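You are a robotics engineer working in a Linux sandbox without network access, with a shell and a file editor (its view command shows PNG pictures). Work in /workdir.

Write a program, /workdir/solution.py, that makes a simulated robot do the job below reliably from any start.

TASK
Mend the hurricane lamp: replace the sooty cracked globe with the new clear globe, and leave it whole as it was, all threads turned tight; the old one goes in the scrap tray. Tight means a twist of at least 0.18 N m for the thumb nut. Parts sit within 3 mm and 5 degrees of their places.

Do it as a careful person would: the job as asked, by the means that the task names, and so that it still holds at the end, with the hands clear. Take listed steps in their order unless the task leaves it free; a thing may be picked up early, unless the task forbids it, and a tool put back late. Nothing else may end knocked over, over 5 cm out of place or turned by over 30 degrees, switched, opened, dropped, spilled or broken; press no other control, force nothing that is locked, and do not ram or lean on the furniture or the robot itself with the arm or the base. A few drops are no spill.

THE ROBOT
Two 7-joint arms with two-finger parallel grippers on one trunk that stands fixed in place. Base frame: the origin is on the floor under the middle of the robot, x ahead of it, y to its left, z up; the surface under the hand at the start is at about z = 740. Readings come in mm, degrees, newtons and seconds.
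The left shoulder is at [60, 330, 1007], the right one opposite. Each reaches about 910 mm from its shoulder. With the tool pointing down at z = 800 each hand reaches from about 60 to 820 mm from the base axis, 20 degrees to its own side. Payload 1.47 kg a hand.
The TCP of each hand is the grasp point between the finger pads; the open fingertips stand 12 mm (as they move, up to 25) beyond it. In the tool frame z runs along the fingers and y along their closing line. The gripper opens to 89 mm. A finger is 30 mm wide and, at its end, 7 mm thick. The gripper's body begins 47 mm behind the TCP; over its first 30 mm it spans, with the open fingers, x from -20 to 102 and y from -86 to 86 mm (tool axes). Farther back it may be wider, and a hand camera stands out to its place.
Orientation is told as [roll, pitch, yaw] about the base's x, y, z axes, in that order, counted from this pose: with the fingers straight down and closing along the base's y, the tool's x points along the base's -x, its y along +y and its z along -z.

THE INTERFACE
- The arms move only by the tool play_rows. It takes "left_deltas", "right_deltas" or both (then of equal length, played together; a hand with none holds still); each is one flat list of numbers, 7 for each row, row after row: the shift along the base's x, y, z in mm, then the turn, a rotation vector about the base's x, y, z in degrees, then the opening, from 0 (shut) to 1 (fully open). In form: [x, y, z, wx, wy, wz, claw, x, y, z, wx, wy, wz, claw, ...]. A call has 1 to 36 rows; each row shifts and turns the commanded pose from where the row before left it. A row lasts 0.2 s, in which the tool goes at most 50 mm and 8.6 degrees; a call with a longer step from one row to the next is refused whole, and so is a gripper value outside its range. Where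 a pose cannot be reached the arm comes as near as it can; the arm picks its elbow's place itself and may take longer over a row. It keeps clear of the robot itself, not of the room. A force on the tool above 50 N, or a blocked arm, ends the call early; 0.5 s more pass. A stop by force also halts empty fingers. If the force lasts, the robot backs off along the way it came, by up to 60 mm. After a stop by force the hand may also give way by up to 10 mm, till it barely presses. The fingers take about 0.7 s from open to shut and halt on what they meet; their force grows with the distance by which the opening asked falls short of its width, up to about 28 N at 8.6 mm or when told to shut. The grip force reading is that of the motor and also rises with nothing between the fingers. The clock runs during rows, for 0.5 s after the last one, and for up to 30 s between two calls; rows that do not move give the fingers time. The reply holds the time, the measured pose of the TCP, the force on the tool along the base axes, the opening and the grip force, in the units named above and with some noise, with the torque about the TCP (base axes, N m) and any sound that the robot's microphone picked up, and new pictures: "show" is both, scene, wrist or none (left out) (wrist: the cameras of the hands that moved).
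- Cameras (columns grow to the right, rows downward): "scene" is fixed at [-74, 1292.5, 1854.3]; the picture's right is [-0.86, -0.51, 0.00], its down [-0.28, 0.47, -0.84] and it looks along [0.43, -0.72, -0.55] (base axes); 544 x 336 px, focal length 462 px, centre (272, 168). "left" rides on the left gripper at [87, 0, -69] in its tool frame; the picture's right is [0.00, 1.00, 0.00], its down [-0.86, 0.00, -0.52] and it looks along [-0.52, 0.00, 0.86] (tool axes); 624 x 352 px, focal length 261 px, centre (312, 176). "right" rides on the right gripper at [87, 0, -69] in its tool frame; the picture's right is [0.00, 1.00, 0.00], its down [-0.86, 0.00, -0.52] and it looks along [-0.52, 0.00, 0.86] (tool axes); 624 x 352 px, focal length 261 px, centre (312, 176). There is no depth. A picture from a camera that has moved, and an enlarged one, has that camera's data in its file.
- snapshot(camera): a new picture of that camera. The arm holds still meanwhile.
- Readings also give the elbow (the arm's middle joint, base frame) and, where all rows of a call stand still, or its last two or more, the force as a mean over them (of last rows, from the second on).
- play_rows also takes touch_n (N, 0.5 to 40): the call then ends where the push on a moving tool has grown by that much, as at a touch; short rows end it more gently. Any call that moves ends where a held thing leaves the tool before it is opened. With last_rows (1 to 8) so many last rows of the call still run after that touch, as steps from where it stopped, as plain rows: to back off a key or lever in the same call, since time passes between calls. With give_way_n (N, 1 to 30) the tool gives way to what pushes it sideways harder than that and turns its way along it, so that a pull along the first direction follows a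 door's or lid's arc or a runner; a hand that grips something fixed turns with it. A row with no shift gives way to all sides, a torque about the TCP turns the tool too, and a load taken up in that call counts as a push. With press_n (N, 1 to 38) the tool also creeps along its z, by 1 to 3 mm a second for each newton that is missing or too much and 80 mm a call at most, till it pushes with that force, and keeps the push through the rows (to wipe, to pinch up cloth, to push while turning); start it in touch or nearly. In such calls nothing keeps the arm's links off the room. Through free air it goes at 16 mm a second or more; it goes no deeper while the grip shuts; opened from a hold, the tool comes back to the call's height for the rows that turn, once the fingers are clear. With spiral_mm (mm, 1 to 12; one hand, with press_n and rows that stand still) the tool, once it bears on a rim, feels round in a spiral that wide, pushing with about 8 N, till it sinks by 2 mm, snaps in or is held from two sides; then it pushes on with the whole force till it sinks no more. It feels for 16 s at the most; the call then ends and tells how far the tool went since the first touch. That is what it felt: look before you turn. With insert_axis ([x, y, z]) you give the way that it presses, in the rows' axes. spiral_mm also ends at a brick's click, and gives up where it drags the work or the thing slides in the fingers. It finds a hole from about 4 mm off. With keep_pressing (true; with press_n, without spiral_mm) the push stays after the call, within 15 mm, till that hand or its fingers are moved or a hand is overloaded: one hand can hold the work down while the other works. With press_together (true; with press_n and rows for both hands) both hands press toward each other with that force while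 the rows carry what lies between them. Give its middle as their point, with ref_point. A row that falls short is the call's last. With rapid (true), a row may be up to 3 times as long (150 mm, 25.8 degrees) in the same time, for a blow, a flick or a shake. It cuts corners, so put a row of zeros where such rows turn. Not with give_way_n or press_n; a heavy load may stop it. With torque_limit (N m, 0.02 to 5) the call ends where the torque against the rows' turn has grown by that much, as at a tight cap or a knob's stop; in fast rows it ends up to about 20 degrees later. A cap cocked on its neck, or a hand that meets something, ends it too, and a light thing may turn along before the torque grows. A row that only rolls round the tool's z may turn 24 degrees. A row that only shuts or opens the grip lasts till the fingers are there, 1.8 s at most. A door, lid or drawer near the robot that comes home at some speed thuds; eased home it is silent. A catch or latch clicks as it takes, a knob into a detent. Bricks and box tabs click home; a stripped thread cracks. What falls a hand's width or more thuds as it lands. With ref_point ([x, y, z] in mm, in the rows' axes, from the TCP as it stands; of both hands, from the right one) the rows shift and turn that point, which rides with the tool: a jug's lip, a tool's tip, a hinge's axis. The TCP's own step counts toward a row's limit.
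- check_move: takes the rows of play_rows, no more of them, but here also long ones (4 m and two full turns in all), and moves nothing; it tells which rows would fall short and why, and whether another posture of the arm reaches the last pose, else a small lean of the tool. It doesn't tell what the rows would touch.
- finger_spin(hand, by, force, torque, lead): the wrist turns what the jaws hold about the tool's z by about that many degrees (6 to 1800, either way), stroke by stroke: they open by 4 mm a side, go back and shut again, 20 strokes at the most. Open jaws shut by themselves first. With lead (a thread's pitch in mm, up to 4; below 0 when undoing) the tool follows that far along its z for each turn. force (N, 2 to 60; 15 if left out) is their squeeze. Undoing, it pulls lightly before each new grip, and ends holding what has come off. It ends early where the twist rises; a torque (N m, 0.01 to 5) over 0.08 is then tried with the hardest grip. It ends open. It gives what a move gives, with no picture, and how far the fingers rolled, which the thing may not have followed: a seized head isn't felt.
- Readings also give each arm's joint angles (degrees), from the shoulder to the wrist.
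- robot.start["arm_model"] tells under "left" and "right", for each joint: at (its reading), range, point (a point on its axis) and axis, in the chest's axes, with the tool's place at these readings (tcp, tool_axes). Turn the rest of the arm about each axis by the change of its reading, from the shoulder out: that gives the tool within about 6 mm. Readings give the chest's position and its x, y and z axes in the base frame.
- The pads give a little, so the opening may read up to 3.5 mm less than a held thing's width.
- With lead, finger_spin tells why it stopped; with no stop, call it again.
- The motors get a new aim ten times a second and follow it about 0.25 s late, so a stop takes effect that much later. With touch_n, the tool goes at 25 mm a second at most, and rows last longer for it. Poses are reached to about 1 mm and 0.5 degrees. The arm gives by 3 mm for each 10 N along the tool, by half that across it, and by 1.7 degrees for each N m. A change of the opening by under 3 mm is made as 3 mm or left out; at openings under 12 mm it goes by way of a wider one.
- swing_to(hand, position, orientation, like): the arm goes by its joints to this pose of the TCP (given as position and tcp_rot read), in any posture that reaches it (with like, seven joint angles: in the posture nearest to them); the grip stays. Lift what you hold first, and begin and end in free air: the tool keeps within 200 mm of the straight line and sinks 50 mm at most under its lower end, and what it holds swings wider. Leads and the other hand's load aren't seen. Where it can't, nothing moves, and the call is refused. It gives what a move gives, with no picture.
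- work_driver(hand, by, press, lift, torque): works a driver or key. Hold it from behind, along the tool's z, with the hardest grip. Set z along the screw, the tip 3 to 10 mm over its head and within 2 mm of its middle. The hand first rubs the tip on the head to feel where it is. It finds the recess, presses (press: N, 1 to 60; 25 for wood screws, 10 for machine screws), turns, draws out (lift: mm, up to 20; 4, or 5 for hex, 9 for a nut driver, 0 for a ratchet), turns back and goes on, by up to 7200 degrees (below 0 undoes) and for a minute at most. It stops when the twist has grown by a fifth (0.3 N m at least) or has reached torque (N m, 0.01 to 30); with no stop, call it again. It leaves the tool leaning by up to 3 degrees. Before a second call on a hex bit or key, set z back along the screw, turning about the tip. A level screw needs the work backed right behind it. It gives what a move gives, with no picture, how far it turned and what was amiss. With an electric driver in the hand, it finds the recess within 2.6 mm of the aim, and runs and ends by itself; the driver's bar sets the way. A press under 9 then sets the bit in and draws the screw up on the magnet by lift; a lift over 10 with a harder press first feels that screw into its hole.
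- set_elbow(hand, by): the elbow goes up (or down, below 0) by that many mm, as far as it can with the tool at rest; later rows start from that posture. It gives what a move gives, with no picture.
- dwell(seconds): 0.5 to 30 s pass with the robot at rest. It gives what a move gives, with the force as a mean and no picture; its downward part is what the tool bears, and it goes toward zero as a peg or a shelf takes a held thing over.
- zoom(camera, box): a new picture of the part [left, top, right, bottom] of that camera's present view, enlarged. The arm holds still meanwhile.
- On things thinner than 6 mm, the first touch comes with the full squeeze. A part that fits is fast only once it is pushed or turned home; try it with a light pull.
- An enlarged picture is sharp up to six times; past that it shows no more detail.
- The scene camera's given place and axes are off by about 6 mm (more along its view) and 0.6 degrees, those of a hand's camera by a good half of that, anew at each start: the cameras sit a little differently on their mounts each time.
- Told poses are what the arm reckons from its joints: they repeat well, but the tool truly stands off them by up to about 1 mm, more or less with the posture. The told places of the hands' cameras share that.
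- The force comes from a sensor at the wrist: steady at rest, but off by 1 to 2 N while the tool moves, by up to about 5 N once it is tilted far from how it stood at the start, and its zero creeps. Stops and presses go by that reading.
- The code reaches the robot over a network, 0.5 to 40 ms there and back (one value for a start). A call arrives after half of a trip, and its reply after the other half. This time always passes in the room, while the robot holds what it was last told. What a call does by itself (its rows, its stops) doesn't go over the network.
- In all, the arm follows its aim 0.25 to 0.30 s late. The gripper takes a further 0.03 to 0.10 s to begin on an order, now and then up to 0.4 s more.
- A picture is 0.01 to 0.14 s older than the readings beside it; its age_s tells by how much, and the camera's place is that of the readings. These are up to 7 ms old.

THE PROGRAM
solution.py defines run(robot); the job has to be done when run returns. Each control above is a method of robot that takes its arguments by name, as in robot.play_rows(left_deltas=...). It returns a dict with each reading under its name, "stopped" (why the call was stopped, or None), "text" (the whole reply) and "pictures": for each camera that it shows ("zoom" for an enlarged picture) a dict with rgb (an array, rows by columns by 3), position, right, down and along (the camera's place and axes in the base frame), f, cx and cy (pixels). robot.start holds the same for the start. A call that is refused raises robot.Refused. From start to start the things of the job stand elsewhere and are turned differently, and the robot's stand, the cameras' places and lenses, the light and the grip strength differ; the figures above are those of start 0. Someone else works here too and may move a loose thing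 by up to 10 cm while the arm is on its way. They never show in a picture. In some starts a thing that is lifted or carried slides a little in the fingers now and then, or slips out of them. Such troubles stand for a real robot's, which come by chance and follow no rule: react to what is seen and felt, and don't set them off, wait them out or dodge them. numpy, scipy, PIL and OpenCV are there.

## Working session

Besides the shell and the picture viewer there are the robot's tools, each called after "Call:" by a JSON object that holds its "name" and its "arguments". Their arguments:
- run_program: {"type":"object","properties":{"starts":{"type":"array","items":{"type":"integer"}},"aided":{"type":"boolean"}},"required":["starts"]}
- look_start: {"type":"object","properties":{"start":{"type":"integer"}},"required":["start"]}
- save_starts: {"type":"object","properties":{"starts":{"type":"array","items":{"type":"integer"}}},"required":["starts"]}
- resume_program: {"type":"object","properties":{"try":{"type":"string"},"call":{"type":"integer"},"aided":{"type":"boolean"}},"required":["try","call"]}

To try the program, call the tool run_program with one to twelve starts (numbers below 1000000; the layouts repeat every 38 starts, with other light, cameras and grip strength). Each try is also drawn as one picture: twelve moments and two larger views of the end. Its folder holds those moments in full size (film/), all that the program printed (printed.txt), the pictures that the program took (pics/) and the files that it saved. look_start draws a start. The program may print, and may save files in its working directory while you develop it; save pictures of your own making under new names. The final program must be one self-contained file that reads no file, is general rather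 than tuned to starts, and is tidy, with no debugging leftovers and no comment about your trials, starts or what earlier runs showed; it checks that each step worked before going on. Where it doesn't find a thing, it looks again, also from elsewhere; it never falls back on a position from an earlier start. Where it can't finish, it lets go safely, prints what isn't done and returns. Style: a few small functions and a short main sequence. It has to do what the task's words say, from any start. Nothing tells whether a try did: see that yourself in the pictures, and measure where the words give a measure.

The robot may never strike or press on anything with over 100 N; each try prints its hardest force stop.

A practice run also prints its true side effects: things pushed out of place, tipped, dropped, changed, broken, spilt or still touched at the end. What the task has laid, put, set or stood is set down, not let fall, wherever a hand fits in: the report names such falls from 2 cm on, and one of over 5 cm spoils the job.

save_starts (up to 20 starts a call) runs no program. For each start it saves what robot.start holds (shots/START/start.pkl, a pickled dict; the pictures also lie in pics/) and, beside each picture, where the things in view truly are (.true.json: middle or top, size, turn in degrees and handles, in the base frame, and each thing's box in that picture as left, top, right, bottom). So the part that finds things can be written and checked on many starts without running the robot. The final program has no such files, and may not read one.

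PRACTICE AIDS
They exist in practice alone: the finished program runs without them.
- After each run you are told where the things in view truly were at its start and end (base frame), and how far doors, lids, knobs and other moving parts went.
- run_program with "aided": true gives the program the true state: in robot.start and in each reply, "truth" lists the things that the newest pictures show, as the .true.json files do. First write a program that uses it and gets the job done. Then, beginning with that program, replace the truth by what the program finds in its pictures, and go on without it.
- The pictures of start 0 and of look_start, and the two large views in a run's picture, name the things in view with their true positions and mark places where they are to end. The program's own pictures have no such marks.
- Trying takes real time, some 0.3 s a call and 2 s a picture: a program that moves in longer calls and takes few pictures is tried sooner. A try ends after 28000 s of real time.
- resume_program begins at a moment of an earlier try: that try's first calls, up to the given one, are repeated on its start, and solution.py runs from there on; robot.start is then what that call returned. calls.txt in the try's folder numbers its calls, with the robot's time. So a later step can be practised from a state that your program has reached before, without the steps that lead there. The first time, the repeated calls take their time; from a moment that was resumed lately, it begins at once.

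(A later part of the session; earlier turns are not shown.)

```bash
cd /workdir && sed -n 1,470p p3.py
```

```text
# ---------------------------------------------------------------- the things

Form = namedtuple("Form", "shape bulk width hold ahead", defaults=(0, 0, 0))


class Thing:
    """Something on the table, with the forms in which it may be found.

    A form gives its shape, its bulk as upright cylinders (offset, bearing, radius, bottom, top), the width across which
    the fingers take it, and how far over and ahead of its foot the TCP then is. `undone` counts a nut's turns off its seat,
    `tilt` is 90 for one on edge and 180 for one upside down, and `misses` are places where a close look did not find it.
    """

    def __init__(self, name, *forms, fitted=False):
        self.name, self.forms = name, forms
        self.foot, self.yaw, self.tilt, self.undone, self.misses = None, 0.0, 0, 0.0, []
        self.fitted, self.lost, self.stiff = fitted, False, fitted
        self.take_form(forms[0])

    def take_form(self, form):
        self.shape, self.bulk, self.width, self.hold, self.ahead = form

    def columns(self):
        return [(*(self.foot + offset * unit(self.yaw + turn))[:2], radius, self.foot[2] + bottom, self.foot[2] + top)
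                for offset, turn, radius, bottom, top in self.bulk]

    def underside(self):
        return np.array([at((x, y), bottom) + radius * unit(angle)
                         for x, y, radius, bottom, _ in self.columns() for angle in np.arange(0, 360, 800 / radius)])


LAMP_BULK = [(0, 0, 64, 0, 22), (0, 0, 52, 22, 32), (0, 0, 36, 32, 66), (0, 0, 16, 66, 105),
             (68, 0, 7, 30, 182), (68, 180, 7, 30, 182)]
TRAY_BULK = [(0, 0, 75, 0, 25)] + [(60, turn, 33, 0, 25) for turn in (45, 135, 225, 315)]
CROWN_BULK = [(0, 0, 34, 0, 30), (0, 0, 23, 30, 49), (0, 0, 14, 49, 72)] + [(arm, 0, 13, 8, 13) for arm in (-68, -46, 46, 68)]
GLOBE_BULK = [(0, 0, 28, 0, 110), (0, 0, 39, 22, 80)]
FALLEN_BULK = [(-25, 0, 34, 0, 77), (0, 0, 39, 0, 77), (45, 0, 30, 0, 58)]
NUT_BULK = [(0, 0, 13, 0, 14)]
BY_NECK, BY_BELLY = (FALLEN_BULK, 54, 29, 57), (FALLEN_BULK, 77, 46, 0)

LOOKOUTS = [((430, 330, 1200), 15), ((520, 300, 1200), 40), ((500, 0, 1200), 40), ((420, 20, 1200), 15)]
PARKING = {"left": np.array([360.0, 500.0, 1100.0]), "right": np.array([360.0, -480.0, 1100.0])}
WORKTOP, WORKTOP_SIZE = np.array([560.0, 170.0, TABLE]), 520
HIGH = TABLE + 275
GLOBE_LIFT = 70
TIPPING = (70, -25)
NECK_HEIGHT = 104
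TAPS = [(0, 0), (0.9, 0), (0.9, 180), (0.9, 90), (0.9, 270), (1.8, 0), (1.8, 180), (1.5, 50), (1.5, 230), (1.5, 130), (1.5, 310)]


class Bench:
    """The two hands, and what is known of the things before them."""

    def __init__(self, robot):
        self.left, self.right = Hand(robot, "left"), Hand(robot, "right")
        self.lamp = Thing("lamp", Form(TANK, LAMP_BULK, 15))
        self.tray = Thing("scrap tray", Form(TRAY, TRAY_BULK))
        self.crown = Thing("crown", Form(CROWN, CROWN_BULK, 44, 49), fitted=True)
        self.old = Thing("old globe", Form(OLD_GLOBE, GLOBE_BULK, 54, 110), Form(OLD_FALLEN, *BY_BELLY), fitted=True)
        self.new = Thing("new globe", Form(NEW_GLOBE, GLOBE_BULK, 54, 110), Form(NEW_FALLEN, *BY_BELLY))
        self.nuts = [Thing("thumb nut", Form(BRASS_BIT, NUT_BULK, 26, 27), fitted=True) for _ in range(2)]
        self.parts = [self.crown, self.old, self.new, *self.nuts]
        self.views, self.first_views = [], []
        self.bad_spots, self.failed_holds, self.way_back, self.surveys = [], [], [], 0

    def post(self, nut):
        """The foot of the post that this nut belongs on."""
        return self.lamp.foot + POST_RADIUS * unit(self.lamp.yaw + 180 * self.nuts.index(nut))

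    def seat(self, part):
        if part in self.nuts:
            return at(self.post(part), NUT_SEAT + PITCH * np.clip(part.undone, 0, THREAD_TURNS))
        return at(self.lamp.foot, CROWN_SEAT if part is self.crown else GLOBE_SEAT)

    def place_lamp(self, centre, yaw):
        self.lamp.foot, self.lamp.yaw = at(centre, TABLE), self.lamp.yaw + wrap(yaw - self.lamp.yaw, 180)
        for part in self.parts:
            if part.fitted:
                part.foot, part.yaw = self.seat(part), self.lamp.yaw

    def post_shape(self):
        return NUTS if all(nut.fitted for nut in self.nuts) else POSTS

    def columns(self, *but):
        """All that is in the way: the things that are not in hand, and the right arm while it is at the lamp."""
        but = [*but, self.left.load, self.right.load]
        things = [thing for thing in (self.lamp, self.tray, *self.parts) if thing.foot is not None and thing not in but]
        return np.array([column for thing in things + [self.right] * bool(self.way_back) for column in thing.columns()])


# ---------------------------------------------------------------- getting about

def travel(bench, hand, point, stance):
    """Rise, go across at the lowest height that clears everything (an empty hand above all things), and sink.

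    A tool that leans well to the side at either end goes across upright, so that the wrist does not wind up.
    """
    columns, here, there = bench.columns(), (hand.aim, hand.stance), (hand.within_reach(point, stance), stance)
    sideways = any(abs(s[1]) > 20 and abs(s[0] - hand.outward(p)) > 55 for p, s in (here, there))
    upright = [(p, s * [1, 0, 1]) for p, s in (here, there) if sideways and abs(stance[0] - hand.stance[0]) > 20]
    ends = [hand.clearance(*pose, columns) - 2 for pose in (here, there)]
    lowest = point[2] if hand.load or apart(point, hand.aim) < 25 else max(point[2], HIGH)
    for margin, height in product((8, 2), np.arange(lowest, lowest + 300, 10)):
        poses = [here, *((hand.within_reach(at(p, height), s), s) for p, s in (here, *upright, there)), there]
        margins = [min(margin, ends[0]), margin + 1, *[margin + 1] * len(upright), min(margin, ends[1])]
        if all(hand.way_clearance(a, b, columns) > least for a, b, least in zip(poses, poses[1:], margins)):
            break
    else:
        raise Setback("there is no free way")
    for goal, pose in poses[1:]:
        if goal is there[0] and goal[2] + 15 < min(hand.aim[2], HIGH):
            hand.creep(goal, touch=15)
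        elif np.linalg.norm(goal - hand.aim) + abs(pose - hand.stance).sum() > 1:
            hand.move(goal, pose, step=18 if hand.load else 35)


def park(bench, hand):
    point = PARKING[hand.side]
    if np.linalg.norm(hand.aim - point) > 5 or hand.stance is None:
        if hand.stance is not None and hand.stance[2] == 0:
            travel(bench, hand, point, hand.facing(point))
        hand.swing(point, hand.facing(point))


def grip_point(part, foot, stance):
    """Where the TCP takes a part that stands at `foot`."""
    axes = axes_of(stance)
    if part.bulk is GLOBE_BULK:
        return foot + part.hold * UP - 6 * axes[:, 2]
    tip, lean = tip_length(part.width), np.radians(stance[1])
    touch = axes @ [-np.clip(stance[1] / 2, -10, 10), 0, tip - 4] - part.ahead * unit(part.yaw)
    return at(foot - touch, foot[2] + part.hold - tip + tip * np.cos(lean) + 15 * abs(np.sin(lean)))


def best_stance(bench, hand, part, foot, lean, swivels=range(-150, 151, 10), others=()):
    """The stance with this lean that handles the part at `foot` with most room, or None if none will do."""
    columns, rated = np.vstack([bench.columns(part), *others]), []
    for swivel in swivels:
        stance = hand.facing(foot, swivel, lean)
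        point = grip_point(part, foot, stance)
        lifted = point + (GLOBE_LIFT * UP + 20 * unit(hand.outward(foot)) if part.bulk is GLOBE_BULK else 15 * UP)
        back = point - 55 * axes_of(stance)[:, 2]
        if hand.reaches(point, stance) and hand.reaches(lifted, stance) and hand.at_ease(point, stance):
            above = np.linspace(point, hand.within_reach(at(point, HIGH), stance), 9)
            room = min(hand.clearance(p, stance, columns, part.width + 18) for p in (*above, back))
            if room > 4 + abs(lean) / 5:
                rated.append((min(room, 25) - abs(swivel) / 15, stance))
    return max(rated, key=lambda pair: pair[0])[1] if rated else None


def plan_carry(bench, hands, part, target):
    """The hand that needs the least lean to carry the part to the target, the left for choice, and its stances at both ends."""
    for lean, hand in sorted(product(range(-12, 61, 4), hands), key=lambda pair: abs(pair[0] - 1) + 14 * (pair[1] is bench.right)):
        stances = [best_stance(bench, hand, part, foot, lean) for foot in (part.foot, target)]
        if all(stance is not None for stance in stances):
            return hand, *stances
    raise Setback(f"the {part.name} is out of reach")


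def free_spot(bench, hand, part, lean):
    """A bare place near the lamp and handy for the left hand, and the stance in which this hand sets the part down there.

    Whatever else the survey shows on the table is taken to be tall, unless that leaves no place.
    """
    points = grid(WORKTOP, WORKTOP_SIZE, 2)
    bare = np.max([view.sample("bare", points) * view.sample("seen", points) for view in bench.views], 0)
    free = 2 * ndimage.distance_transform_edt(ndimage.gaussian_filter(bare, 1) > 0.4)[::10, ::10]
    points, columns = points[::10, ::10], bench.columns(part)
    known = np.min([apart(points, (x, y)) - radius - 15 for x, y, radius, *_ in [*columns, *bench.bad_spots]], 0)
    clutter = points[(free == 0) & (ndimage.maximum_filter(free, 3) > 0) & (known > 15)]
    room = np.minimum(free, known) - part.bulk[0][2]
    span, way = apart(points, SHOULDER["left"]), apart(points, bench.lamp.foot)
    fit = (room > 25) & (span > (450 if part.tilt else 350)) & (span < 660) & (way > 150)
    spots = points[fit][np.argsort((way - 2 * np.minimum(room, 70) + 0.2 * span)[fit])]
    uses = [(hand, lean), (bench.left, 0), (bench.left, TIPPING[0])][:3 if part.tilt == 180 else 2]
    for height, spot in product((125, 40), spots):
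        others = [(x, y, 5, TABLE, TABLE + height) for x, y, _ in clutter[apart(clutter, spot) < 380]]
        if all(best_stance(bench, user, part, spot, needed, others=others) is not None for user, needed in uses):
            stance = best_stance(bench, hand, part, spot, lean, others=others)
            if hand.clearance(grip_point(part, spot, stance), stance, np.vstack([columns, *others]), 60) > 20:
                return spot, stance
    raise Setback(f"there is no free place for the {part.name}")


# ---------------------------------------------------------------- finding things

def survey(bench):
    """Look over the whole table from several places, and find the lamp."""
    hand, views = bench.left, []
    park(bench, bench.right)
    if hand.stance is not None:
        park(bench, hand)
    hand.swing(LOOKOUTS[0][0], (0, LOOKOUTS[0][1], 0))
    hand.open(FULL_GAP)
    aside = 110 * np.sin(2.2 * bench.surveys)
    for (x, y, z), lean in LOOKOUTS:
        hand.move(np.array([x, y + aside, z]), (0, lean, 0))
        views.append(hand.look())
    bench.views, bench.surveys = views, bench.surveys + 1
    centre, _, score = TANK.find(views, WORKTOP, WORKTOP_SIZE)
    centre, yaw, post_score = bench.post_shape().find(views, centre, 15)
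    if score < 0.35 or post_score < 0.2:
        raise Setback("the lamp is not in sight")
    bench.place_lamp(centre, yaw)


def calibrate(bench):
    """Work out how the left camera really sits on its mount, from the two nuts seen from several sides."""
    hand, centre, sightings = bench.left, bench.lamp.foot, []
    near = min((bench.post(nut) for nut in bench.nuts), key=lambda post: apart(post, SHOULDER["left"]))
    side_on = wrap(bench.lamp.yaw + 90 - hand.outward(centre), 180)
    hand.open(40)
    for point, height, swivel in [(centre, 330, side_on), (centre, 275, side_on), (near, 275, 125),
                                  (near, 240, 125), (near, 240, 0), (near, 240, -125), (near, 275, -125)]:
        travel(bench, hand, at(point, TABLE + height), hand.facing(point, swivel))
        view = hand.look()
        for side, nut in zip((1, -1), bench.nuts):
            foot, _, score = NUT.find([view], bench.seat(nut), 20)
            if score > 0.8:
                with suppress(Setback):
                    top, _ = fit_circle(view, "gold", foot + NUT_HEIGHT * UP, 12.6)
                    sightings.append((view, side, view.pixel(top), 0.0015 * np.linalg.norm(top - view.origin)))
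        if not sightings:
            raise Setback("the lamp is not where it was")

    def misfit(guess):
        errors = [guess[:3] / 4, guess[3:6] / 0.35]
        for view, side, pixel, spread in sightings:
            view.remount(guess[:6])
            seen = view.on_level(pixel, NUT_SEAT + NUT_HEIGHT) - side * POST_RADIUS * unit(guess[8])
            errors.append((seen[:2] - guess[6:8]) / spread)
        return np.concatenate(errors)

    fit = least_squares(misfit, [*hand.mount, *centre[:2], bench.lamp.yaw], loss="soft_l1")
    if len(sightings) < 8 or np.sqrt(np.mean(fit.fun ** 2)) > 3:
        raise Setback("the nuts do not stand where the lamp was seen")
    hand.mount = fit.x[:6]
    for view in bench.views:
        view.remount(hand.mount)
    bench.place_lamp(fit.x[6:8], fit.x[8])


def search(bench, thing, views):
    """Find a loose thing anywhere in these views, most readily near where it was.

    What looked like a loose nut or a fallen globe in the first survey is something else.
    """
    found = []
    for form, z in product(thing.forms, (TABLE, TRAY_FLOOR) if thing in bench.parts else (TABLE,)):
        points, score, yaw = form.shape.scores(views, at(WORKTOP, z), WORKTOP_SIZE)
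        if form.bulk in (NUT_BULK, FALLEN_BULK):
            score -= ndimage.maximum_filter(form.shape.scores(bench.first_views, at(WORKTOP, z), WORKTOP_SIZE)[1], 9)
        if thing in bench.nuts:
            other = next(nut for nut in bench.nuts if nut is not thing)
            score *= (apart(points, bench.lamp.foot) > 70) & (other.lost | (apart(points, other.foot) > 20))
        if thing.foot is not None and not thing.lost:
            score *= 1 - 0.5 * ramp(apart(points, thing.foot), 120, 200)
        for place in thing.misses:
            score *= 1 - 0.4 * (apart(points, place) < 20)
        best = np.unravel_index(score.argmax(), score.shape)
        found.append((score[best], points[best], float(yaw[best]), form))
    score, foot, yaw, form = max(found, key=lambda entry: entry[0])
    if score < 0.25:
        raise Setback(f"the {thing.name} is not in sight")
    in_tray = thing is not bench.tray and apart(foot, bench.tray.foot) < 65
    thing.foot, thing.yaw = at(foot, TRAY_FLOOR if in_tray else TABLE), yaw
    thing.take_form(form)
    thing.fitted = thing.lost = False


def still_on_lamp(bench, part):
    seat = bench.seat(part)
    if part in bench.nuts:
        return NUT.find(bench.views, seat, 6)[2] > 0.5
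    if part is bench.crown:
        return plan(bench.views, "blue", grid(seat + 47 * UP, 12, 3)).mean() > 0.75
    return RIM.find(bench.views, seat, 8)[2] > 0.45


def take_stock(bench):
    """Find everything that is not on the lamp."""
    bench.first_views = bench.first_views or bench.views
    search(bench, bench.tray, bench.views)
    for part in sorted(bench.parts, key=lambda p: p.lost):
        if part.lost and still_on_lamp(bench, part):
            part.foot, part.fitted, part.lost = bench.seat(part), True, False
        elif not part.fitted:
            search(bench, part, bench.views)


def look_down(bench, point, height):
    """Look with the left camera from straight above the point, or as nearly so as the arm reaches."""
    hand = bench.left
    stances = [hand.facing(point, swivel, 16) for swivel in (0, 50, 100, 150)]
    poses = [(point + height * UP - axes_of(stance) @ CAMERA, stance) for stance in stances]
    travel(bench, hand, *max(poses, key=lambda pose: hand.reaches(*pose)))
    return hand.look()


def measure_lamp(bench):
    """Look at both post tops from close by, and from other places if a loose nut lies behind one of them."""
    hand = bench.left
    for back in (0, 35, 70):
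        centre = bench.lamp.foot
        stance = hand.facing(centre, wrap(bench.lamp.yaw + 90 - hand.outward(centre), 180))
        travel(bench, hand, at(centre - back * unit(stance[0]), HIGH), stance)
        view = hand.zoom(hand.look(), [at(bench.post(nut), STUD_TIP) for nut in bench.nuts], 35)
        for nut in bench.nuts:
            if not nut.fitted:
                view.hide(np.array([nut.foot + 19 * unit(angle) + z * UP for angle in range(0, 360, 45) for z in (0, 20)]))
        centre, yaw, score = bench.post_shape().find([view], centre, 12)
        if score > 0.7:
            bench.place_lamp(centre, yaw)
            with suppress(Setback):
                tops = [nut_top(view, nut.foot) if nut.fitted else stud_tip(view, bench.post(nut)) for nut in bench.nuts]
                if abs(apart(*tops) - 2 * POST_RADIUS) < 2:
                    bench.place_lamp(np.mean(tops, 0), bearing(tops[0] - tops[1]))
                    return view
    raise Setback("the lamp is not where it was")


def nut_top(view, guess):
    foot, _, score = NUT.find([view], guess, 18)
    if score < 0.5:
        raise Setback("a thumb nut is not where it was")
    return fit_circle(view, "gold", foot + NUT_HEIGHT * UP, 12.6)[0]


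def sight_nut(hand, view, nut, foot):
    """The true foot of a nut seen near `foot`. Its top face tells which way up it lies: the collar casts a shadow."""
    nut.tilt = 90
    if nut.fitted or NUT.find([view], foot, 8)[2] > 0.8:
        view = hand.zoom(view, foot + NUT_HEIGHT * UP, 30)
        foot = nut_top(view, foot)
        face = view.sample("light", foot + np.array([[r * unit(a) for a in range(0, 360, 4)] for r in (5, 6, 7)]))
        nut.tilt = 0 if nut.fitted or np.percentile(face, 5) > 0.5 * np.median(face) else 180
    return foot


def pinpoint(bench, hand, part, stance):
    """Bring the open hand close over a part and measure where and how it stands; look again if it is not where it was."""
    hand.open(part.width + 18)
    rise = 35 if part in bench.nuts else 70 if part is bench.crown else 50
    for tolerance in (6, 2.5, 2.5, 2.5, 2.5, 2.5):
        travel(bench, hand, grip_point(part, part.foot, stance) - rise * axes_of(stance)[:, 2], stance)
        view = hand.look()
        foot, yaw, score = part.shape.find([view], part.foot, 12 if part.fitted else 30)
        if score < 0.3:
            break
        if part in bench.nuts:
            foot = sight_nut(hand, view, part, foot)
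        elif part is bench.crown:
            part.yaw += wrap(yaw - part.yaw, 180)
        elif part is bench.new and hand is bench.left:
            rim = foot + GLOBE_HEIGHT * UP
            foot = fit_circle(hand.zoom(view, rim, 35), "light", rim, 25.7, edge=0)[0]
        elif hand is bench.right and apart(foot, part.foot) < 12:
            return
        shift, part.foot = apart(foot, part.foot), at(foot, part.foot[2])
        if shift < tolerance:
            return
    part.misses.append(part.foot)
    raise Setback(f"the {part.name} is not where it was")


# ---------------------------------------------------------------- handling

def pick(bench, hand, part, stance, lift):
    hand.open(part.width + 18)
    point = grip_point(part, part.foot, stance)
    hand.move(hand.within_reach(point - 32 * axes_of(stance)[:, 2], stance), stance, step=15)
    hand.creep(point)
    hand.grasp(part)
    hand.take(part)
    part.fitted = False
    hand.move(hand.aim + lift * UP, step=8)


def set_down(bench, hand, foot, stance, rim=0):
    """Stand the load at `foot`, inside a rim of that height, let go and draw back."""
    part, point = hand.load, hand.carrying_to(foot, stance)
    travel(bench, hand, point + (rim + SLIDE + 8) * UP, stance)
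    if hand.lower(point) > SLIDE + 5:
        raise Setback(f"the {part.name} does not come to rest where it should")
    let_go(hand, foot[2])


def let_go(hand, level):
    part = hand.load
    hand.release()
    part.foot[2] = level
    hand.move(hand.within_reach(hand.aim - 55 * hand.axes[:, 2], hand.stance), step=15)


def put_aside(bench, hand):
    spot, stance = free_spot(bench, hand, hand.load, hand.stance[1])
    bench.bad_spots.append((*spot[:2], 0))
    set_down(bench, hand, spot, stance)
    bench.bad_spots.pop()


def fetch(bench, part):
    """Bring a loose part to a place with room all round."""
    hand, stance, _ = plan_carry(bench, [bench.left, bench.right], part, part.foot)
    if hand is bench.right:
        park(bench, bench.left)
    pinpoint(bench, hand, part, stance)
    pick(bench, hand, part, stance, 15)
    put_aside(bench, hand)
    park(bench, bench.right)


def plan_or_fetch(bench, hands, part, target):
    with suppress(Setback):
        return plan_carry(bench, hands, part, target)
    if not part.fitted:
        fetch(bench, part)
    return plan_carry(bench, hands, part, target)


def tap_home(hand, point, snag):
    """Lower the load over a stud, whose tip is `snag` above the point; where it lands on the tip, try a little aside."""
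    for offset, angle in TAPS:
        aim = point + offset * unit(hand.stance[0] + angle)
        hand.move(at(hand.aim, point[2] + snag + 4), step=5)
        hand.settle(aim + (snag + 4) * UP)
        if hand.lower(at(hand.aim, point[2]), tries=2) < 3:
            return
    raise Setback(f"the {hand.load.name} does not go down over the stud")


def gate(bench, hand, stance, toward):
    """The point beside the lamp, between its posts, through which a globe goes in or out."""
    columns = bench.columns()
    points = [hand.carrying_to(at(bench.lamp.foot + span * unit(bench.lamp.yaw + turn), GLOBE_SEAT + GLOBE_LIFT), stance)
              for span, turn in product((118, 95, 70), (90, -90))]
    best = min(points, key=lambda p: (not hand.reaches(p, stance), apart(p, toward) - 30 * min(hand.clearance(p, stance, columns), 12)))
    return hand.within_reach(best, stance)


def post_grips(bench, nuts):
    """Ways (firmness, point, stance) for the right hand to hold a post while these nuts are turned.

    Another post than theirs holds the lamp best; their own holds it better at its bend than higher up, where it is round.
    """
    hand = bench.right
    for owner in bench.nuts:
        post = bench.post(owner)
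        for height, swivel, lean in product((85, 110, 135), (-60, -50, -40, -30, -20, 20, 30, 40, 50, 60), range(45, 86, 10)):
            stance = np.array([hand.outward(post) + swivel, lean, 180])
            yield 0 if owner in nuts else 2, at(post, TABLE + height) - 10 * axes_of(stance)[:, 2], stance
        swivel = wrap(bearing(bench.lamp.foot - post) - hand.outward(post))
        if len(nuts) == 1 and abs(swivel) < 70:
            stance = np.array([hand.outward(post) + swivel, 48, 180])
            yield 1, at(post + 16 * unit(stance[0]), TABLE + 42.5) - tip_length(14) * axes_of(stance)[:, 2], stance


@contextmanager
def lamp_held(bench, nuts):
    """Hold a post in the right hand, so that the lamp stands still while these nuts are turned."""
    hand, columns, rated = bench.right, bench.columns(), []
    left_hand = [(*bench.post(nut)[:2], radius, NUT_SEAT + bottom, 1500) for nut in nuts for radius, bottom in ((42, 0), (110, 70))]
    crowd = np.vstack([columns, left_hand, (0, 0, 2000, 0, TABLE - 5)])
    for firmness, point, stance in post_grips(bench, nuts):
        back = point - 70 * axes_of(stance)[:, 2]
        way = [at(back, HIGH + 35), back, point]
        if all(hand.reaches(p, stance) for p in way) and hand.clearance(point, stance, crowd, 32) > 2:
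            room = min(hand.way_clearance((way[0], stance), (back, stance), columns, 32),
                       hand.way_clearance((back, stance), (point, stance), crowd, 32))
```

```bash
cd /workdir && sed -n 471,909p p3.py
```

```text
            ease = min(STRETCHED - hand.stretch(point, stance), 30) / 15 - abs(stance[0] - hand.outward(point)) / 40
            failures = sum(np.linalg.norm(way[0] - start) < 30 for start in bench.failed_holds)
            if room > 2.5:
                rated.append((10 * firmness + min(room, 7) + ease - 6 * failures, way, stance))
    park(bench, bench.left)
    hand.open(32)
    for _, way, stance in sorted(rated, key=lambda entry: -entry[0]):
        side = 1 if stance[0] > hand.outward(way[2]) else -1
        with suppress(Setback):
            hand.swing(way[0], stance, wrist=(110 * side, 30, 60 * side))
            break
    else:
        raise Setback("the right hand cannot get at the lamp")
    bench.failed_holds.append(way[0])
    bench.way_back = way[:1]
    hand.move(way[1], step=20)
    bench.way_back = way[:2]
    hand.creep(way[2])
    hand.grasp(bench.lamp)
    yield
    bench.failed_holds.pop()
    free_lamp(bench)


def free_lamp(bench):
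    hand = bench.right
    if bench.way_back:
        park(bench, bench.left)
        hand.open(32)
    while bench.way_back:
        hand.move(bench.way_back.pop(), step=15)
    park(bench, hand)


# ---------------------------------------------------------------- the nuts

def close_on_nut(bench, nut, swivel):
    """Put the open left fingers round a nut on the lamp."""
    hand = bench.left
    pinpoint(bench, hand, nut, hand.facing(nut.foot))
    hand.swivel_to(swivel)
    hand.settle(nut.foot + (nut.hold + 16) * UP)
    hand.creep(at(hand.aim, nut.foot[2] + nut.hold))
    hand.grasp(nut)


def regrip(bench, nut, swivel):
    hand = bench.left
    nut.foot[2] = bench.seat(nut)[2]
    hand.open(36)
    hand.swivel_to(swivel)
    hand.settle(nut.foot + nut.hold * UP)
    hand.grasp(nut)


def turn_nut(hand, nut, angle, **options):
    """One stroke that follows the thread; False if the twist ended it."""
    before = hand.stance[0]
    free = hand.roll(angle, PITCH * angle / 360 - 0.3 * (abs(angle) > 90), **options)
    nut.undone += (hand.stance[0] - before) / 360
    return free


def leave_nut(hand):
    hand.open(40)
    hand.move(hand.within_reach(hand.aim + 45 * UP, hand.stance), step=15)


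def holds_fast(hand):
    """Pull lightly at what is in the fingers; go back if it does not give."""
    start = hand.aim
    hand.move(at(start, hand.pos[2] + 3), step=1.5, rest=3)
    fast = hand.force[2] - hand.idle_force[2] < -1.5
    if fast:
        hand.move(start, step=1.5)
    return fast


def loosen_nuts(bench):
    """Break the nuts that are stiff loose, while the right hand holds the lamp."""
    hand, nuts = bench.left, [nut for nut in bench.nuts if nut.stiff]
    if nuts:
        measure_lamp(bench)
        with lamp_held(bench, nuts):
            for nut in nuts:
                close_on_nut(bench, nut, -60)
                turn_nut(hand, nut, 120, turn=10)
                nut.stiff = False
                leave_nut(hand)


def remove_nut(bench, nut):
    hand = bench.left
    if not nut.fitted:
        return
    loosen_nuts(bench)
    close_on_nut(bench, nut, -160)
    strokes = 0
    while nut.undone < THREAD_TURNS or holds_fast(hand):
        if strokes:
            regrip(bench, nut, -160)
        if strokes == 14 or not turn_nut(hand, nut, 320, torque_limit=0.13):
            nut.stiff = True
            raise Setback("a thumb nut binds")
        strokes += 1
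    nut.foot, nut.fitted, nut.undone = hand.pos - (nut.hold + 0.5) * UP, False, THREAD_TURNS
    hand.take(nut)
    hand.move(hand.within_reach(hand.aim + 14 * UP, hand.stance), step=4)
    put_aside(bench, hand)


def tip_nut(bench, nut, stance, lean):
    """Take a loose nut in this stance and set it down with another lean, so that it comes to lie a quarter turn on."""
    hand = bench.left
    travel(bench, hand, grip_point(nut, nut.foot, stance) + 40 * UP, stance)
    pick(bench, hand, nut, stance, 30)
    spot, swivel = nut.foot, stance[0] - hand.outward(nut.foot)
    stance = best_stance(bench, hand, nut, spot, lean, [swivel]) if stance[1] else None
    if stance is None:
        spot, stance = free_spot(bench, hand, nut, lean)
    hand.load_foot = (spot - grip_point(nut, spot, stance)) @ axes_of(stance)
    travel(bench, hand, hand.carrying_to(spot, stance) + 35 * UP, stance)
    set_down(bench, hand, spot, stance)
    park(bench, hand)


def edge_stance(bench, nut):
    """The stance that takes a nut that is on edge with its collar away from the camera, if any."""
    hand, view = bench.left, look_down(bench, nut.foot, 220)
    foot, nut.yaw, score = NUT_ON_EDGE.find([hand.zoom(view, nut.foot + 12 * UP, 40)], nut.foot, 12)
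    if score > 0.4:
        nut.foot = foot
        return best_stance(bench, hand, nut, foot, 0, [np.clip(wrap(nut.yaw - hand.outward(foot)), -160, 160)])


def lay_nut_flat(bench, nut):
    """See that a loose nut lies collar down and free, and give the stance that takes it."""
    hand = bench.left
    for _ in range(8):
        stance = best_stance(bench, hand, nut, nut.foot, 0)
        if stance is not None:
            pinpoint(bench, hand, nut, stance)
            if nut.tilt == 0:
                return stance
            stance = edge_stance(bench, nut) if nut.tilt == 90 else None
        if stance is not None:
            tip_nut(bench, nut, stance, 60)
            continue
        fetch(bench, nut)
        stance = best_stance(bench, hand, nut, nut.foot, TIPPING[0])
        if nut.tilt == 180 and stance is not None:
            tip_nut(bench, nut, stance, TIPPING[1])
    raise Setback("a thumb nut will not lie flat")


def start_nut(bench, nut):
    """Set a nut on its stud and give it its first turns."""
    hand = bench.left
    remove_nut(bench, nut)
    pick(bench, hand, nut, lay_nut_flat(bench, nut), 15)
    seat = bench.seat(nut)
    travel(bench, hand, seat + (nut.hold + 28) * UP, hand.facing(seat, 150))
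    top = hand.pos + hand.axes @ hand.load_foot + NUT_HEIGHT * UP
    view = hand.zoom(hand.look(), [top, at(seat, STUD_TIP)], 18)
    tip = fit_circle(view, "light", stud_tip(view, seat), 2.0)[0]
    hole, radius = fit_circle(view, "light", top, 3.85, edge=-1)
    if radius < 3.72:
        raise Setback("a thumb nut has slid in the fingers")
    tap_home(hand, at(tip - (hole - hand.pos), seat[2] + nut.hold), STUD_TIP - seat[2])
    hand.load, nut.fitted, nut.foot = None, True, at(tip, seat[2])
    hand.move(hand.aim, press_n=3, rest=1)
    turn_nut(hand, nut, -300, torque_limit=0.15)
    regrip(bench, nut, 150)
    turn_nut(hand, nut, -300, torque_limit=0.15)
    if not holds_fast(hand):
        nut.foot, nut.fitted, nut.undone = hand.pos - nut.hold * UP, False, THREAD_TURNS
        hand.take(nut)
        raise Setback("a thumb nut has not caught its thread")
    leave_nut(hand)


def run_down(bench, nut):
    """Turn a nut down its thread until it meets the crown."""
    for _ in range(10):
        if not turn_nut(bench.left, nut, -300, turn=24 if nut.undone > 1.5 else 8, torque_limit=0.1) and nut.undone < 1.5:
            return
        regrip(bench, nut, 150)
    raise Setback("a thumb nut does not run down")


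def nip_up(hand):
    """Turn a seated nut on in short steps, well past the twist that counts as tight, and tell the highest twist felt."""
    twists = []
    for _ in range(35):
        hand.roll(-4, rest=1)
        twist = hand.twist - hand.idle_twist
        if twists or (twist > TIGHT and hand.gap < NUT_FLATS + 0.7):
            twists.append(twist)
        if len(twists) == 5:
            break
    return max(twists, default=0)


def tighten_nut(bench, nut):
    measure_lamp(bench)
    with lamp_held(bench, [nut]):
        close_on_nut(bench, nut, 150)
        run_down(bench, nut)
        regrip(bench, nut, 70)
        if nip_up(bench.left) < 1.2 * TIGHT:
            raise Setback("a thumb nut does not come tight")
        leave_nut(bench.left)


# ---------------------------------------------------------------- crown and globes

def crown_stance(bench):
    """The upright stance that takes the crown with its arms along the closing line, so that the camera sees both holes."""
    hand, crown = bench.left, bench.crown
    swivel = wrap(crown.yaw + 90 - hand.outward(crown.foot), 180)
    return best_stance(bench, hand, crown, crown.foot, 0, [swivel, swivel - 180, swivel + 180])


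def sight_crown(hand):
    """Measure by its two holes how the crown really sits in the fingers."""
    crown, arms = hand.load, unit(hand.stance[0] + hand.load_yaw)
    holes = hand.pos + hand.axes @ hand.load_foot + 13 * UP + POST_RADIUS * np.array([arms, -arms])
    view = hand.zoom(hand.look(), holes, 20)
    holes = np.array([fit_circle(view, "blue light", HOLE.find([view], hole, 26)[0], 3.7, edge=-1)[0] for hole in holes])
    holes = view.origin + (holes - view.origin) * 2 * POST_RADIUS / apart(*holes)
    crown.foot, crown.yaw = holes.mean(0) - 13 * UP, bearing(holes[0] - holes[1])
    _, aside, below = (crown.foot - hand.pos) @ hand.axes
    if abs(aside) > 3 or not -3 < below - crown.hold < SLIDE + 5:
        raise Setback("the crown hangs badly in the fingers")
    hand.take(crown)


def remove_crown(bench):
    hand, crown = bench.left, bench.crown
    if crown.fitted:
        measure_lamp(bench)
        hand.open(crown.width + 18)
        travel(bench, hand, at(crown.foot, HIGH), hand.stance)
        pick(bench, hand, crown, hand.stance, 26 + SLIDE)
        put_aside(bench, hand)


def fit_crown(bench):
    hand, crown, lamp = bench.left, bench.crown, bench.lamp
    remove_crown(bench)
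    if crown_stance(bench) is None:
        fetch(bench, crown)
    pinpoint(bench, hand, crown, best_stance(bench, hand, crown, crown.foot, 0))
    stance = crown_stance(bench)
    if stance is None:
        raise Setback("the crown is hemmed in")
    pick(bench, hand, crown, stance, 15)
    measure_lamp(bench)
    sight_crown(hand)
    stance = hand.stance + [wrap(lamp.yaw - crown.yaw, 180), 0, 0]
    point = hand.carrying_to(bench.seat(crown), stance)
    hand.move(point + 26 * UP, stance, step=10)
    tap_home(hand, point, STUD_TIP - CROWN_SEAT - 8)
    crown.fitted = True
    let_go(hand, CROWN_SEAT)
    measure_lamp(bench)


def fallen_grip(bench, globe):
    """A hand and stance that take a fallen globe: by its neck where there is room for that, or else by its belly."""
    grips = [*product([BY_NECK], (-10, 0), [0]), *product([BY_BELLY], (0, 12, -12, 24, 36), (0, 180))]
    for (grip, lean, turn), hand in product(grips, (bench.left, bench.right)):
        globe.take_form(Form(globe.shape, *grip))
        swivel = np.clip(wrap(globe.yaw + turn - hand.outward(globe.foot)), -160, 160)
        stance = best_stance(bench, hand, globe, globe.foot, lean, [swivel])
        if stance is not None:
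            return hand, stance
    raise Setback(f"the {globe.name} lies where no hand can take it")


def stand_up(bench, globe):
    """If a globe has fallen over, take it by its neck and stand it up with a level hand; lay it in the open first if need be."""
    for _ in range(4):
        if globe.bulk is FALLEN_BULK:
            search(bench, globe, [look_down(bench, globe.foot, 330)])
        if globe.bulk is GLOBE_BULK:
            return
        hand, stance = fallen_grip(bench, globe)
        if hand is bench.right:
            park(bench, bench.left)
        hand.open(globe.width + 18)
        travel(bench, hand, grip_point(globe, globe.foot, stance) - 32 * axes_of(stance)[:, 2], stance)
        pick(bench, hand, globe, stance, 15)
        if globe.ahead:
            globe.take_form(globe.forms[0])
            spot, stance = free_spot(bench, hand, globe, 90)
            hand.load_foot = -NECK_HEIGHT * UP @ axes_of(stance)
            set_down(bench, hand, spot, stance)
        else:
            put_aside(bench, hand)
        park(bench, hand)
    raise Setback(f"the {globe.name} will not stand")


def sight_tray(bench, hand, stance):
    """Make sure of the tray from beside it, where the globe in the hand does not hide it."""
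    tray, columns = bench.tray, bench.columns()
    points = [hand.within_reach(hand.carrying_to(at(tray.foot + span * unit(stance[0] + turn), TABLE + 135), stance), stance)
              for span, turn in product((130, 95), (90, -90))]
    travel(bench, hand, min(points, key=lambda p: apart(p, hand.aim) - 30 * min(hand.clearance(p, stance, columns), 12)), stance)
    foot, yaw, score = TRAY.find([hand.look()], tray.foot, 130)
    if score < (0.25 if apart(foot, tray.foot) < 20 else 0.5):
        raise Setback("the scrap tray is not where it was")
    tray.foot, tray.yaw = foot, yaw


def scrap_old_globe(bench):
    old, tray = bench.old, bench.tray
    if old.bulk is FALLEN_BULK and old.foot[2] == TRAY_FLOOR:
        return
    stand_up(bench, old)
    hand, start, end = plan_or_fetch(bench, [bench.left, bench.right], old, at(tray.foot, TRAY_FLOOR))
    from_lamp = old.fitted
    if hand is bench.right:
        if from_lamp:
            pinpoint(bench, bench.left, old, plan_carry(bench, [bench.left], old, old.foot)[1])
        park(bench, bench.left)
    pinpoint(bench, hand, old, start)
    pick(bench, hand, old, start, GLOBE_LIFT if from_lamp else 15)
    if from_lamp:
        hand.move(gate(bench, hand, start, tray.foot), step=15)
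    sight_tray(bench, hand, end)
    set_down(bench, hand, at(tray.foot, TRAY_FLOOR), end, 23)
    if OLD_GLOBE.find([hand.look()], old.foot, 15)[2] < 0.25:
        raise Setback("the old globe does not stand in the tray")
    park(bench, bench.right)


def fit_new_globe(bench):
    hand, new, lamp = bench.left, bench.new, bench.lamp
    if not new.fitted:
        stand_up(bench, new)
        measure_lamp(bench)
        _, start, end = plan_or_fetch(bench, [hand], new, bench.seat(new))
        pinpoint(bench, hand, new, start)
        pick(bench, hand, new, start, 12)
        travel(bench, hand, gate(bench, hand, end, new.foot), end)
        hand.move(hand.carrying_to(bench.seat(new) + GLOBE_LIFT * UP, end), step=15)
        if GALLERY.find([hand.look()], lamp.foot, 6)[2] < 0.3:
            raise Setback("the lamp is not where it was")
        seat_globe(bench, hand)
    for _ in range(3):
        view = measure_lamp(bench)
        foot = RIM.find([view], bench.seat(new), 8)[0]
        rim, _ = fit_circle(view, "light", foot + GLOBE_HEIGHT * UP, 25.7, edge=0)
        if apart(rim, lamp.foot) < 1.5:
            return
        new.foot = at(rim, GLOBE_SEAT)
        stance = plan_carry(bench, [hand], new, new.foot)[1]
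        travel(bench, hand, at(lamp.foot, HIGH), stance)
        pick(bench, hand, new, stance, 5)
        seat_globe(bench, hand)
    raise Setback("the new globe does not stand in the middle of the lamp")


def seat_globe(bench, hand):
    point = hand.carrying_to(bench.seat(bench.new), hand.stance)
    hand.settle(at(point, min(hand.aim[2], point[2] + SLIDE + 12)))
    if hand.lower(at(hand.aim, point[2])) > SLIDE + 5:
        raise Setback("the new globe does not go down into its seat")
    bench.new.fitted = True
    let_go(hand, GLOBE_SEAT)


# ---------------------------------------------------------------- the job

def get_bearings(bench):
    calibrate(bench)
    take_stock(bench)


def finish(bench):
    measure_lamp(bench)
    park(bench, bench.left)


def stand_clear(bench):
    """Put down whatever is held and take both hands up."""
    for hand in (bench.left, bench.right):
        if hand.load:
            hand.move(hand.within_reach(hand.aim + 25 * UP, hand.stance), step=8)
            put_aside(bench, hand)
        elif hand.stance is not None and hand.stance[2] == 0:
            hand.open(max(40, hand.gap + 10))
            hand.move(hand.within_reach(at(hand.aim, max(hand.aim[2], HIGH)), hand.stance), step=15)
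    free_lamp(bench)


def persist(bench, step, *arguments):
    """Do a step; after a setback look over the table afresh and try again."""
    for attempt in range(7):
        try:
            if attempt or not bench.views:
                stand_clear(bench)
                survey(bench)
                if step is not get_bearings:
                    take_stock(bench)
            step(bench, *arguments)
            return True
        except Setback as setback:
            print(f"{step.__name__.replace('_', ' ')}: {setback}")
    return False


def give_up(bench):
    """Put down what is held, at worst where it hangs, and open the hands."""
    if not persist(bench, stand_clear):
        for hand in (bench.left, bench.right):
            with suppress(Setback):
                if hand.load:
                    hand.move(at(hand.aim, TABLE), step=3, touch_n=3)
            with suppress(Setback):
                hand.load = None
                hand.open(hand.gap + 15)
                hand.move(hand.aim - 55 * hand.axes[:, 2], step=15)


def run(robot):
    bench = Bench(robot)
    steps = [(get_bearings,), *((remove_nut, nut) for nut in bench.nuts), (remove_crown,),
             (scrap_old_globe,), (fit_new_globe,), (fit_crown,), *((start_nut, nut) for nut in bench.nuts),
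             *((tighten_nut, nut) for nut in bench.nuts), (finish,)]
    while steps and persist(bench, *steps[0]):
        steps.pop(0)
    if steps:
        give_up(bench)
        print("Not done:", ", ".join(step[0].__name__.replace("_", " ") for step in steps))
    else:
        print("The lamp is mended.")
```

```bash
cd /workdir && cat hooks.py exp.py e1.py rl.sh lg.sh t7.py off.py
```

```text
# ---- dev hooks
import pickle, traceback, builtins, functools
_LOG=open('log.txt','w');_SH=[];_ST={'t':0,'depth':0,'truth':None,'where':[]}
def _f(x):
    if isinstance(x,np.ndarray): return str(np.round(x,2).tolist()) if x.size<=9 else 'arr'
    if isinstance(x,(float,np.floating)): return '%.3g'%x if abs(x)<10 else '%.1f'%x
    if isinstance(x,(tuple,list)): return '('+','.join(_f(y) for y in x)+')' if len(x)<=30 else '..'
    if isinstance(x,Thing): return x.name
    if isinstance(x,Hand): return x.side[0].upper()
    if isinstance(x,Shape): return next(k for k,v in globals().items() if v is x)
    if isinstance(x,(View,Bench)): return '_'
    return getattr(x,'__name__',str(x))
def _log(*a): builtins.print('%6.1f'%_ST['t'],' '*_ST['depth'],*a,file=_LOG,flush=True)
def print(*a): builtins.print(*a);_log('PRINT',*a)
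def _wrap(f,enter=False,state=False):
    @functools.wraps(f)
    def g(*a,**k):
        nm=f.__name__;ar=' '.join(s for s in map(_f,a) if s not in('_','(_)'))
        if enter: _log('>',nm,ar);_ST['depth']+=1;_ST['where'].append(nm)
        try: r=f(*a,**k)
        except Setback as e:
            if not enter: _log('!',nm,ar,e)
            raise
        finally:
            if enter: _ST['depth']-=1;_ST['where'].pop()
        if not enter:
            h=a[0]
            _log(nm,ar,'->',_f(r),*(['pos',_f(h.pos),'F',_f(h.force),'tw',_f(h.twist),'gap',h.gap,'J',_ST.get(h.side)] if state else []))
        return r
    return g
for _n in 'survey calibrate take_stock search measure_lamp pinpoint pick set_down put_aside remove_nut remove_crown scrap_old_globe fit_new_globe seat_globe fit_crown start_nut loosen_nuts run_down free_lamp tighten_nut finish stand_clear sight_tray fetch tip_nut lay_nut_flat edge_stance tap_home stand_up'.split():
    if _n in globals(): globals()[_n]=_wrap(globals()[_n],True)
for _n in 'fit_circle stud_tip free_spot plan_carry still_on_lamp holds_fast fallen_grip'.split():
    if _n in globals(): globals()[_n]=_wrap(globals()[_n])
Shape.find=_wrap(Shape.find);Bench.place_lamp=_wrap(Bench.place_lamp)
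for _n in 'lower grasp settle roll creep'.split(): setattr(Hand,_n,_wrap(getattr(Hand,_n),state=True))
_play=Hand.play
def _p(self,rows,point,stance,**k):
    try: return _play(self,rows,point,stance,**k)
    except Setback as e: _log('! play call',_ST.get('n'),self.side,e,'to',_f(point),_f(stance),'pos',_f(self.pos),'F',_f(self.force),'gap',self.gap,'J',_ST.get(self.side));raise
Hand.play=_p
_call=Hand.call
def _c(self,control,**k):
    r=_call(self,control,**k)
    _ST['n']=_ST.get('n',0)+1
    if 'time_s' in r: _ST['t']=r['time_s']
    if self.side+'_joint angles' in r: _ST[self.side]=[round(x) for x in r[self.side+'_joint angles']]
    if r.get('stopped') and 'asked' not in r['stopped'] or 'heard' in r['text']: _log('STOP call',_ST['n'],r.get('stopped'),[l for l in r['text'].split('\n') if 'heard' in l],_f(np.array(r[self.side+'_position'])))
    if control in('snapshot','zoom'):
        p=dict(list(r['pictures'].values())[0]);p['rgb']=cv2.imencode('.png',p['rgb'])[1]
        _SH.append(dict(tag='/'.join(_ST['where']),pic=p,truth=r.get('truth'),pos=self.pos,axes=self.axes,gap=float(self.gap),gain=self.gain,mount=self.mount,side=self.side,zoom=control=='zoom',call=_ST['n']))
        tr=' '.join('%s%s%s'%(t['name'].split()[-1 if 'globe' not in t['name'] else 0][:5],[round(x) for x in t.get('centre')]+[round(t['yaw'])],'T%d'%t['tilt'] if t.get('tilt') else '') for t in r.get('truth') or [] if 'centre' in t and any(w in t['name'] for w in('lamp','globe','nut','scrap'))) if control=='snapshot' else ''
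        _log('PIC',len(_SH)-1,'call',_ST['n'],control,tr.replace(', ',','))
    return r
Hand.call=_c
_run=run
def run(robot):
    try: _run(robot)
    except Exception: _log(traceback.format_exc());raise
    finally: pickle.dump(_SH,open('shots.pkl','wb'))

# ---- experiment harness
def revive(robot):
    r=robot.snapshot(camera='scene')
    pics={s:robot.snapshot(camera=s)['pictures'][s] for s in('left','right')}
    st=dict(robot.start);st.update(robot.dwell(seconds=0.5));st['pictures']=pics
    class P:
        start=st
        def __getattr__(s,n): return getattr(robot,n)
    b=Bench(P())
    for h in(b.left,b.right):
        z=h.axes[:,2];x=h.axes[:,0]
        if z[2]<-0.999:
            hd=bearing(x);J=st[h.side+'_joint angles'];o=h.outward(h.pos)
            h.stance=np.array([o+wrap(hd-o),0,0.])
        else:
            e=Rotation.from_matrix(h.axes@np.diag([1.,-1,-1])).as_euler('ZYZ',degrees=True)
            h.stance=np.array([wrap(e[0]+180),e[1],wrap(e[2]+180)])
        h.claw=min(1,float(h.gap)/FULL_GAP)
    return b,r
def T(robot,cam='scene'):
    o={}
    for t in robot.snapshot(camera=cam)['truth']: o.setdefault(t['name'],[]).append((np.array(t.get('centre',t.get('top')),float),t['yaw']))
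    return o
def know(b,robot):
    t=T(robot);c,y=t['lamp tank'][0]
    for p in b.parts: p.fitted=p is not b.old
    b.place_lamp(c,y);
    if 'sooty cracked globe' in t: b.old.foot=at(t['sooty cracked globe'][0][0],TRAY_FLOOR);b.tray.foot=at(b.old.foot,TABLE)
    return t
def experiment(f):
    def run(robot):
        try: f(robot)
        except Exception: _log(traceback.format_exc());raise
        finally: pickle.dump(_SH,open('shots.pkl','wb'))
    return run
def setup(robot,mount,lamp,fitted,places):
    b,_=revive(robot);b.left.mount=np.array(mount)
    P=dict(crown=b.crown,old=b.old,new=b.new,n0=b.nuts[0],n1=b.nuts[1],tray=b.tray)
    for k,p in P.items(): p.fitted=k in fitted
    b.place_lamp(lamp[:2],lamp[2]);b.lamp.yaw=lamp[2];b.place_lamp(lamp[:2],lamp[2])
    for k,v in places.items():
        P[k].foot=at(v,TRAY_FLOOR if k=='old' else TABLE);P[k].yaw=v[2] if len(v)>2 else 0
        if k[0]=='n' and k!='new': P[k].undone=6
    return b
def from_run(robot,name,k,fitted):
    """bench as it was at picture k of an earlier run"""
    S=pickle.load(open('/workdir/runs/%s/shots.pkl'%name,'rb'));Tr={}
    for s in S[:k+1]:
        if s['truth'] and not s['zoom']:
            n={}
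            for t in s['truth']: n.setdefault(t['name'],[]).append([*t.get('centre',t.get('top'))[:2],t['yaw']])
            if len(n.get('thumb nut',[]))<2: n.pop('thumb nut',0)
            Tr.update(n)
    pl=dict(crown=Tr['lamp crown'][0],old=Tr['sooty cracked globe'][0],new=Tr['clear globe'][0],n0=Tr['thumb nut'][0],n1=Tr['thumb nut'][1],tray=Tr['scrap tray'][0])
    b=setup(robot,S[-1]['mount'],Tr['lamp tank'][0],fitted,{k:v for k,v in pl.items() if k not in fitted})
    for s in S[:4]:
        s['pic']['rgb']=cv2.imdecode(s['pic']['rgb'],1);h=Hand.__new__(Hand);h.gap,h.pos,h.axes,h.gain,h.mount=s['gap'],s['pos'],s['axes'],s['gain'],S[-1]['mount'];b.first_views.append(h.view(s['pic']))
    b.views=b.first_views;b.left.gain=S[k]['gain']
    return b

@experiment
def run(robot):
    key=round(robot.start['time_s'],1);name,k=min(RUNS.items(),key=lambda e:abs(e[0]-key))[1]
    b=from_run(robot,name,k,['old']);h=b.left;h.open(60)
    def drop(g):
        h.load=None;h.claw=1;robot.play_rows(left_deltas=[0,0,0,0,0,0,1.0]);h.read(robot.dwell(seconds=3));g.lost=True
    _,st,en=plan_carry(b,[h],b.old,b.old.foot)
    pinpoint(b,h,b.old,st);pick(b,h,b.old,st,70)
    g=gate(b,h,st,b.tray.foot);h.move(h.aim+0.62*(g-h.aim),step=15);drop(b.old)
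    survey(b);take_stock(b)
    if not persist(b,scrap_old_globe): return
    _,st,en=plan_carry(b,[h],b.new,b.seat(b.new))
    pinpoint(b,h,b.new,st);pick(b,h,b.new,st,12)
    g=gate(b,h,en,b.new.foot);travel(b,h,g,en);h.move(g+0.35*(h.carrying_to(b.seat(b.new)+70*UP,en)-g));drop(b.new)
    survey(b);take_stock(b)
    print(persist(b,fit_new_globe))
RUNS={364.4: ('040_start114', 23), 370.2: ('040_start118', 23), 379.0: ('040_start123', 23), 375.1: ('038_start99', 25), 362.9: ('038_start100', 23), 376.6: ('040_start124', 25)}
#!/bin/bash
for r in $(ls runs | tail -${1:-1}); do echo == $r; W=150 ./lg.sh $r 'PIC|fallen|!|STOP|Error|line ' 'tank|crown|tray|nut' | awk '{k=$7$8} $2!="PIC" || (k!=p && $6!="zoom") {print} $2=="PIC" && $6!="zoom"{p=k}' | head -${2:-16}; done
#!/bin/bash
# lg.sh RUN regex [drop-names]
grep -E "$2" runs/$1/log.txt | sed -E "s/(${3:-zzz})\[[^]]*\](T[0-9]+)? ?//g; s/\.0([],)])/\1/g; s/, /,/g; s/  +/ /g" | cut -c1-${W:-200}
import sys,pickle
from kin import truth
exec(open('final.py').read())
rng=np.random.default_rng(0);from collections import Counter
C=Counter();bad=[]
for s in range(38):
    class R: start=pickle.load(open(f'shots/{s}/start.pkl','rb'))
    t=truth(s);L,ly=t['lamp tank'];b=Bench(R);b.place_lamp(L,ly)
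    for p in b.parts: p.fitted=False;p.foot=at((300,600),740)
    b.new.foot=at(t['clear globe'][0],740);b.tray.foot=at(t['scrap tray'][0],740);b.tray.yaw=t['scrap tray'][1]
    g=b.old;n=0
    while n<12:
        g.take_form(g.forms[1]);g.foot=at(L,740)+unit(rng.uniform(0,360))*rng.uniform(80,230);g.yaw=rng.uniform(0,360)
        c=b.columns(g);d=min((apart(c,k)-c[:,2]-k[2]).min() for k in g.columns())
        if d<-4 or (n%2 and d>2) or g.foot[0]<320 or g.foot[0]>max(L[0]+110,b.tray.foot[0]+60): continue
        n+=1
        try: h,st=fallen_grip(b,g);C[n%2,'neck' if g.ahead else 'belly%d'%st[1]]+=1
        except Setback: C[n%2,'none']+=1;bad.append((round(apart(g.foot,L)),round(apart(g.foot,b.new.foot)),round(apart(g.foot,SHOULDER['left'])),round(wrap(g.yaw-bearing(L-g.foot)))))
print(sorted(C.items()));print(sorted(bad))
import pickle,glob,sys,time
exec(open('p0.py').read()+open('p1.py').read()+open('p2.py').read()+open('p3.py').read())
from sv import view
def load(run):
    S=pickle.load(open(f'runs/{run}/shots.pkl','rb'))
    for s in S:
        if s['pic']['rgb'].ndim<3: s['pic']['rgb']=cv2.imdecode(s['pic']['rgb'],1)
        s['T']={}
        for t in s['truth'] or []: s['T'].setdefault(t['name'],[]).append((np.array(t.get('centre',t.get('top')),float),t['yaw']))
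    return S
def V(s):
    h=Hand.__new__(Hand);h.gap,h.pos,h.axes,h.gain,h.mount=s['gap'],s['pos'],s['axes'],s.get('gain',np.ones(3)),s.get('mount',np.zeros(6))
    return h.view(s['pic'])
if __name__=='__main__':
    ims=[]
    for a in sys.argv[3:]:
        if 'start' in a: S=load(a);r=a
        else: ims.append((S[int(a)]['pic']['rgb'],r[4:]+' '+a+' '+S[int(a)]['tag']))
    view(ims,cols=int(sys.argv[1]),sc=float(sys.argv[2]))
```

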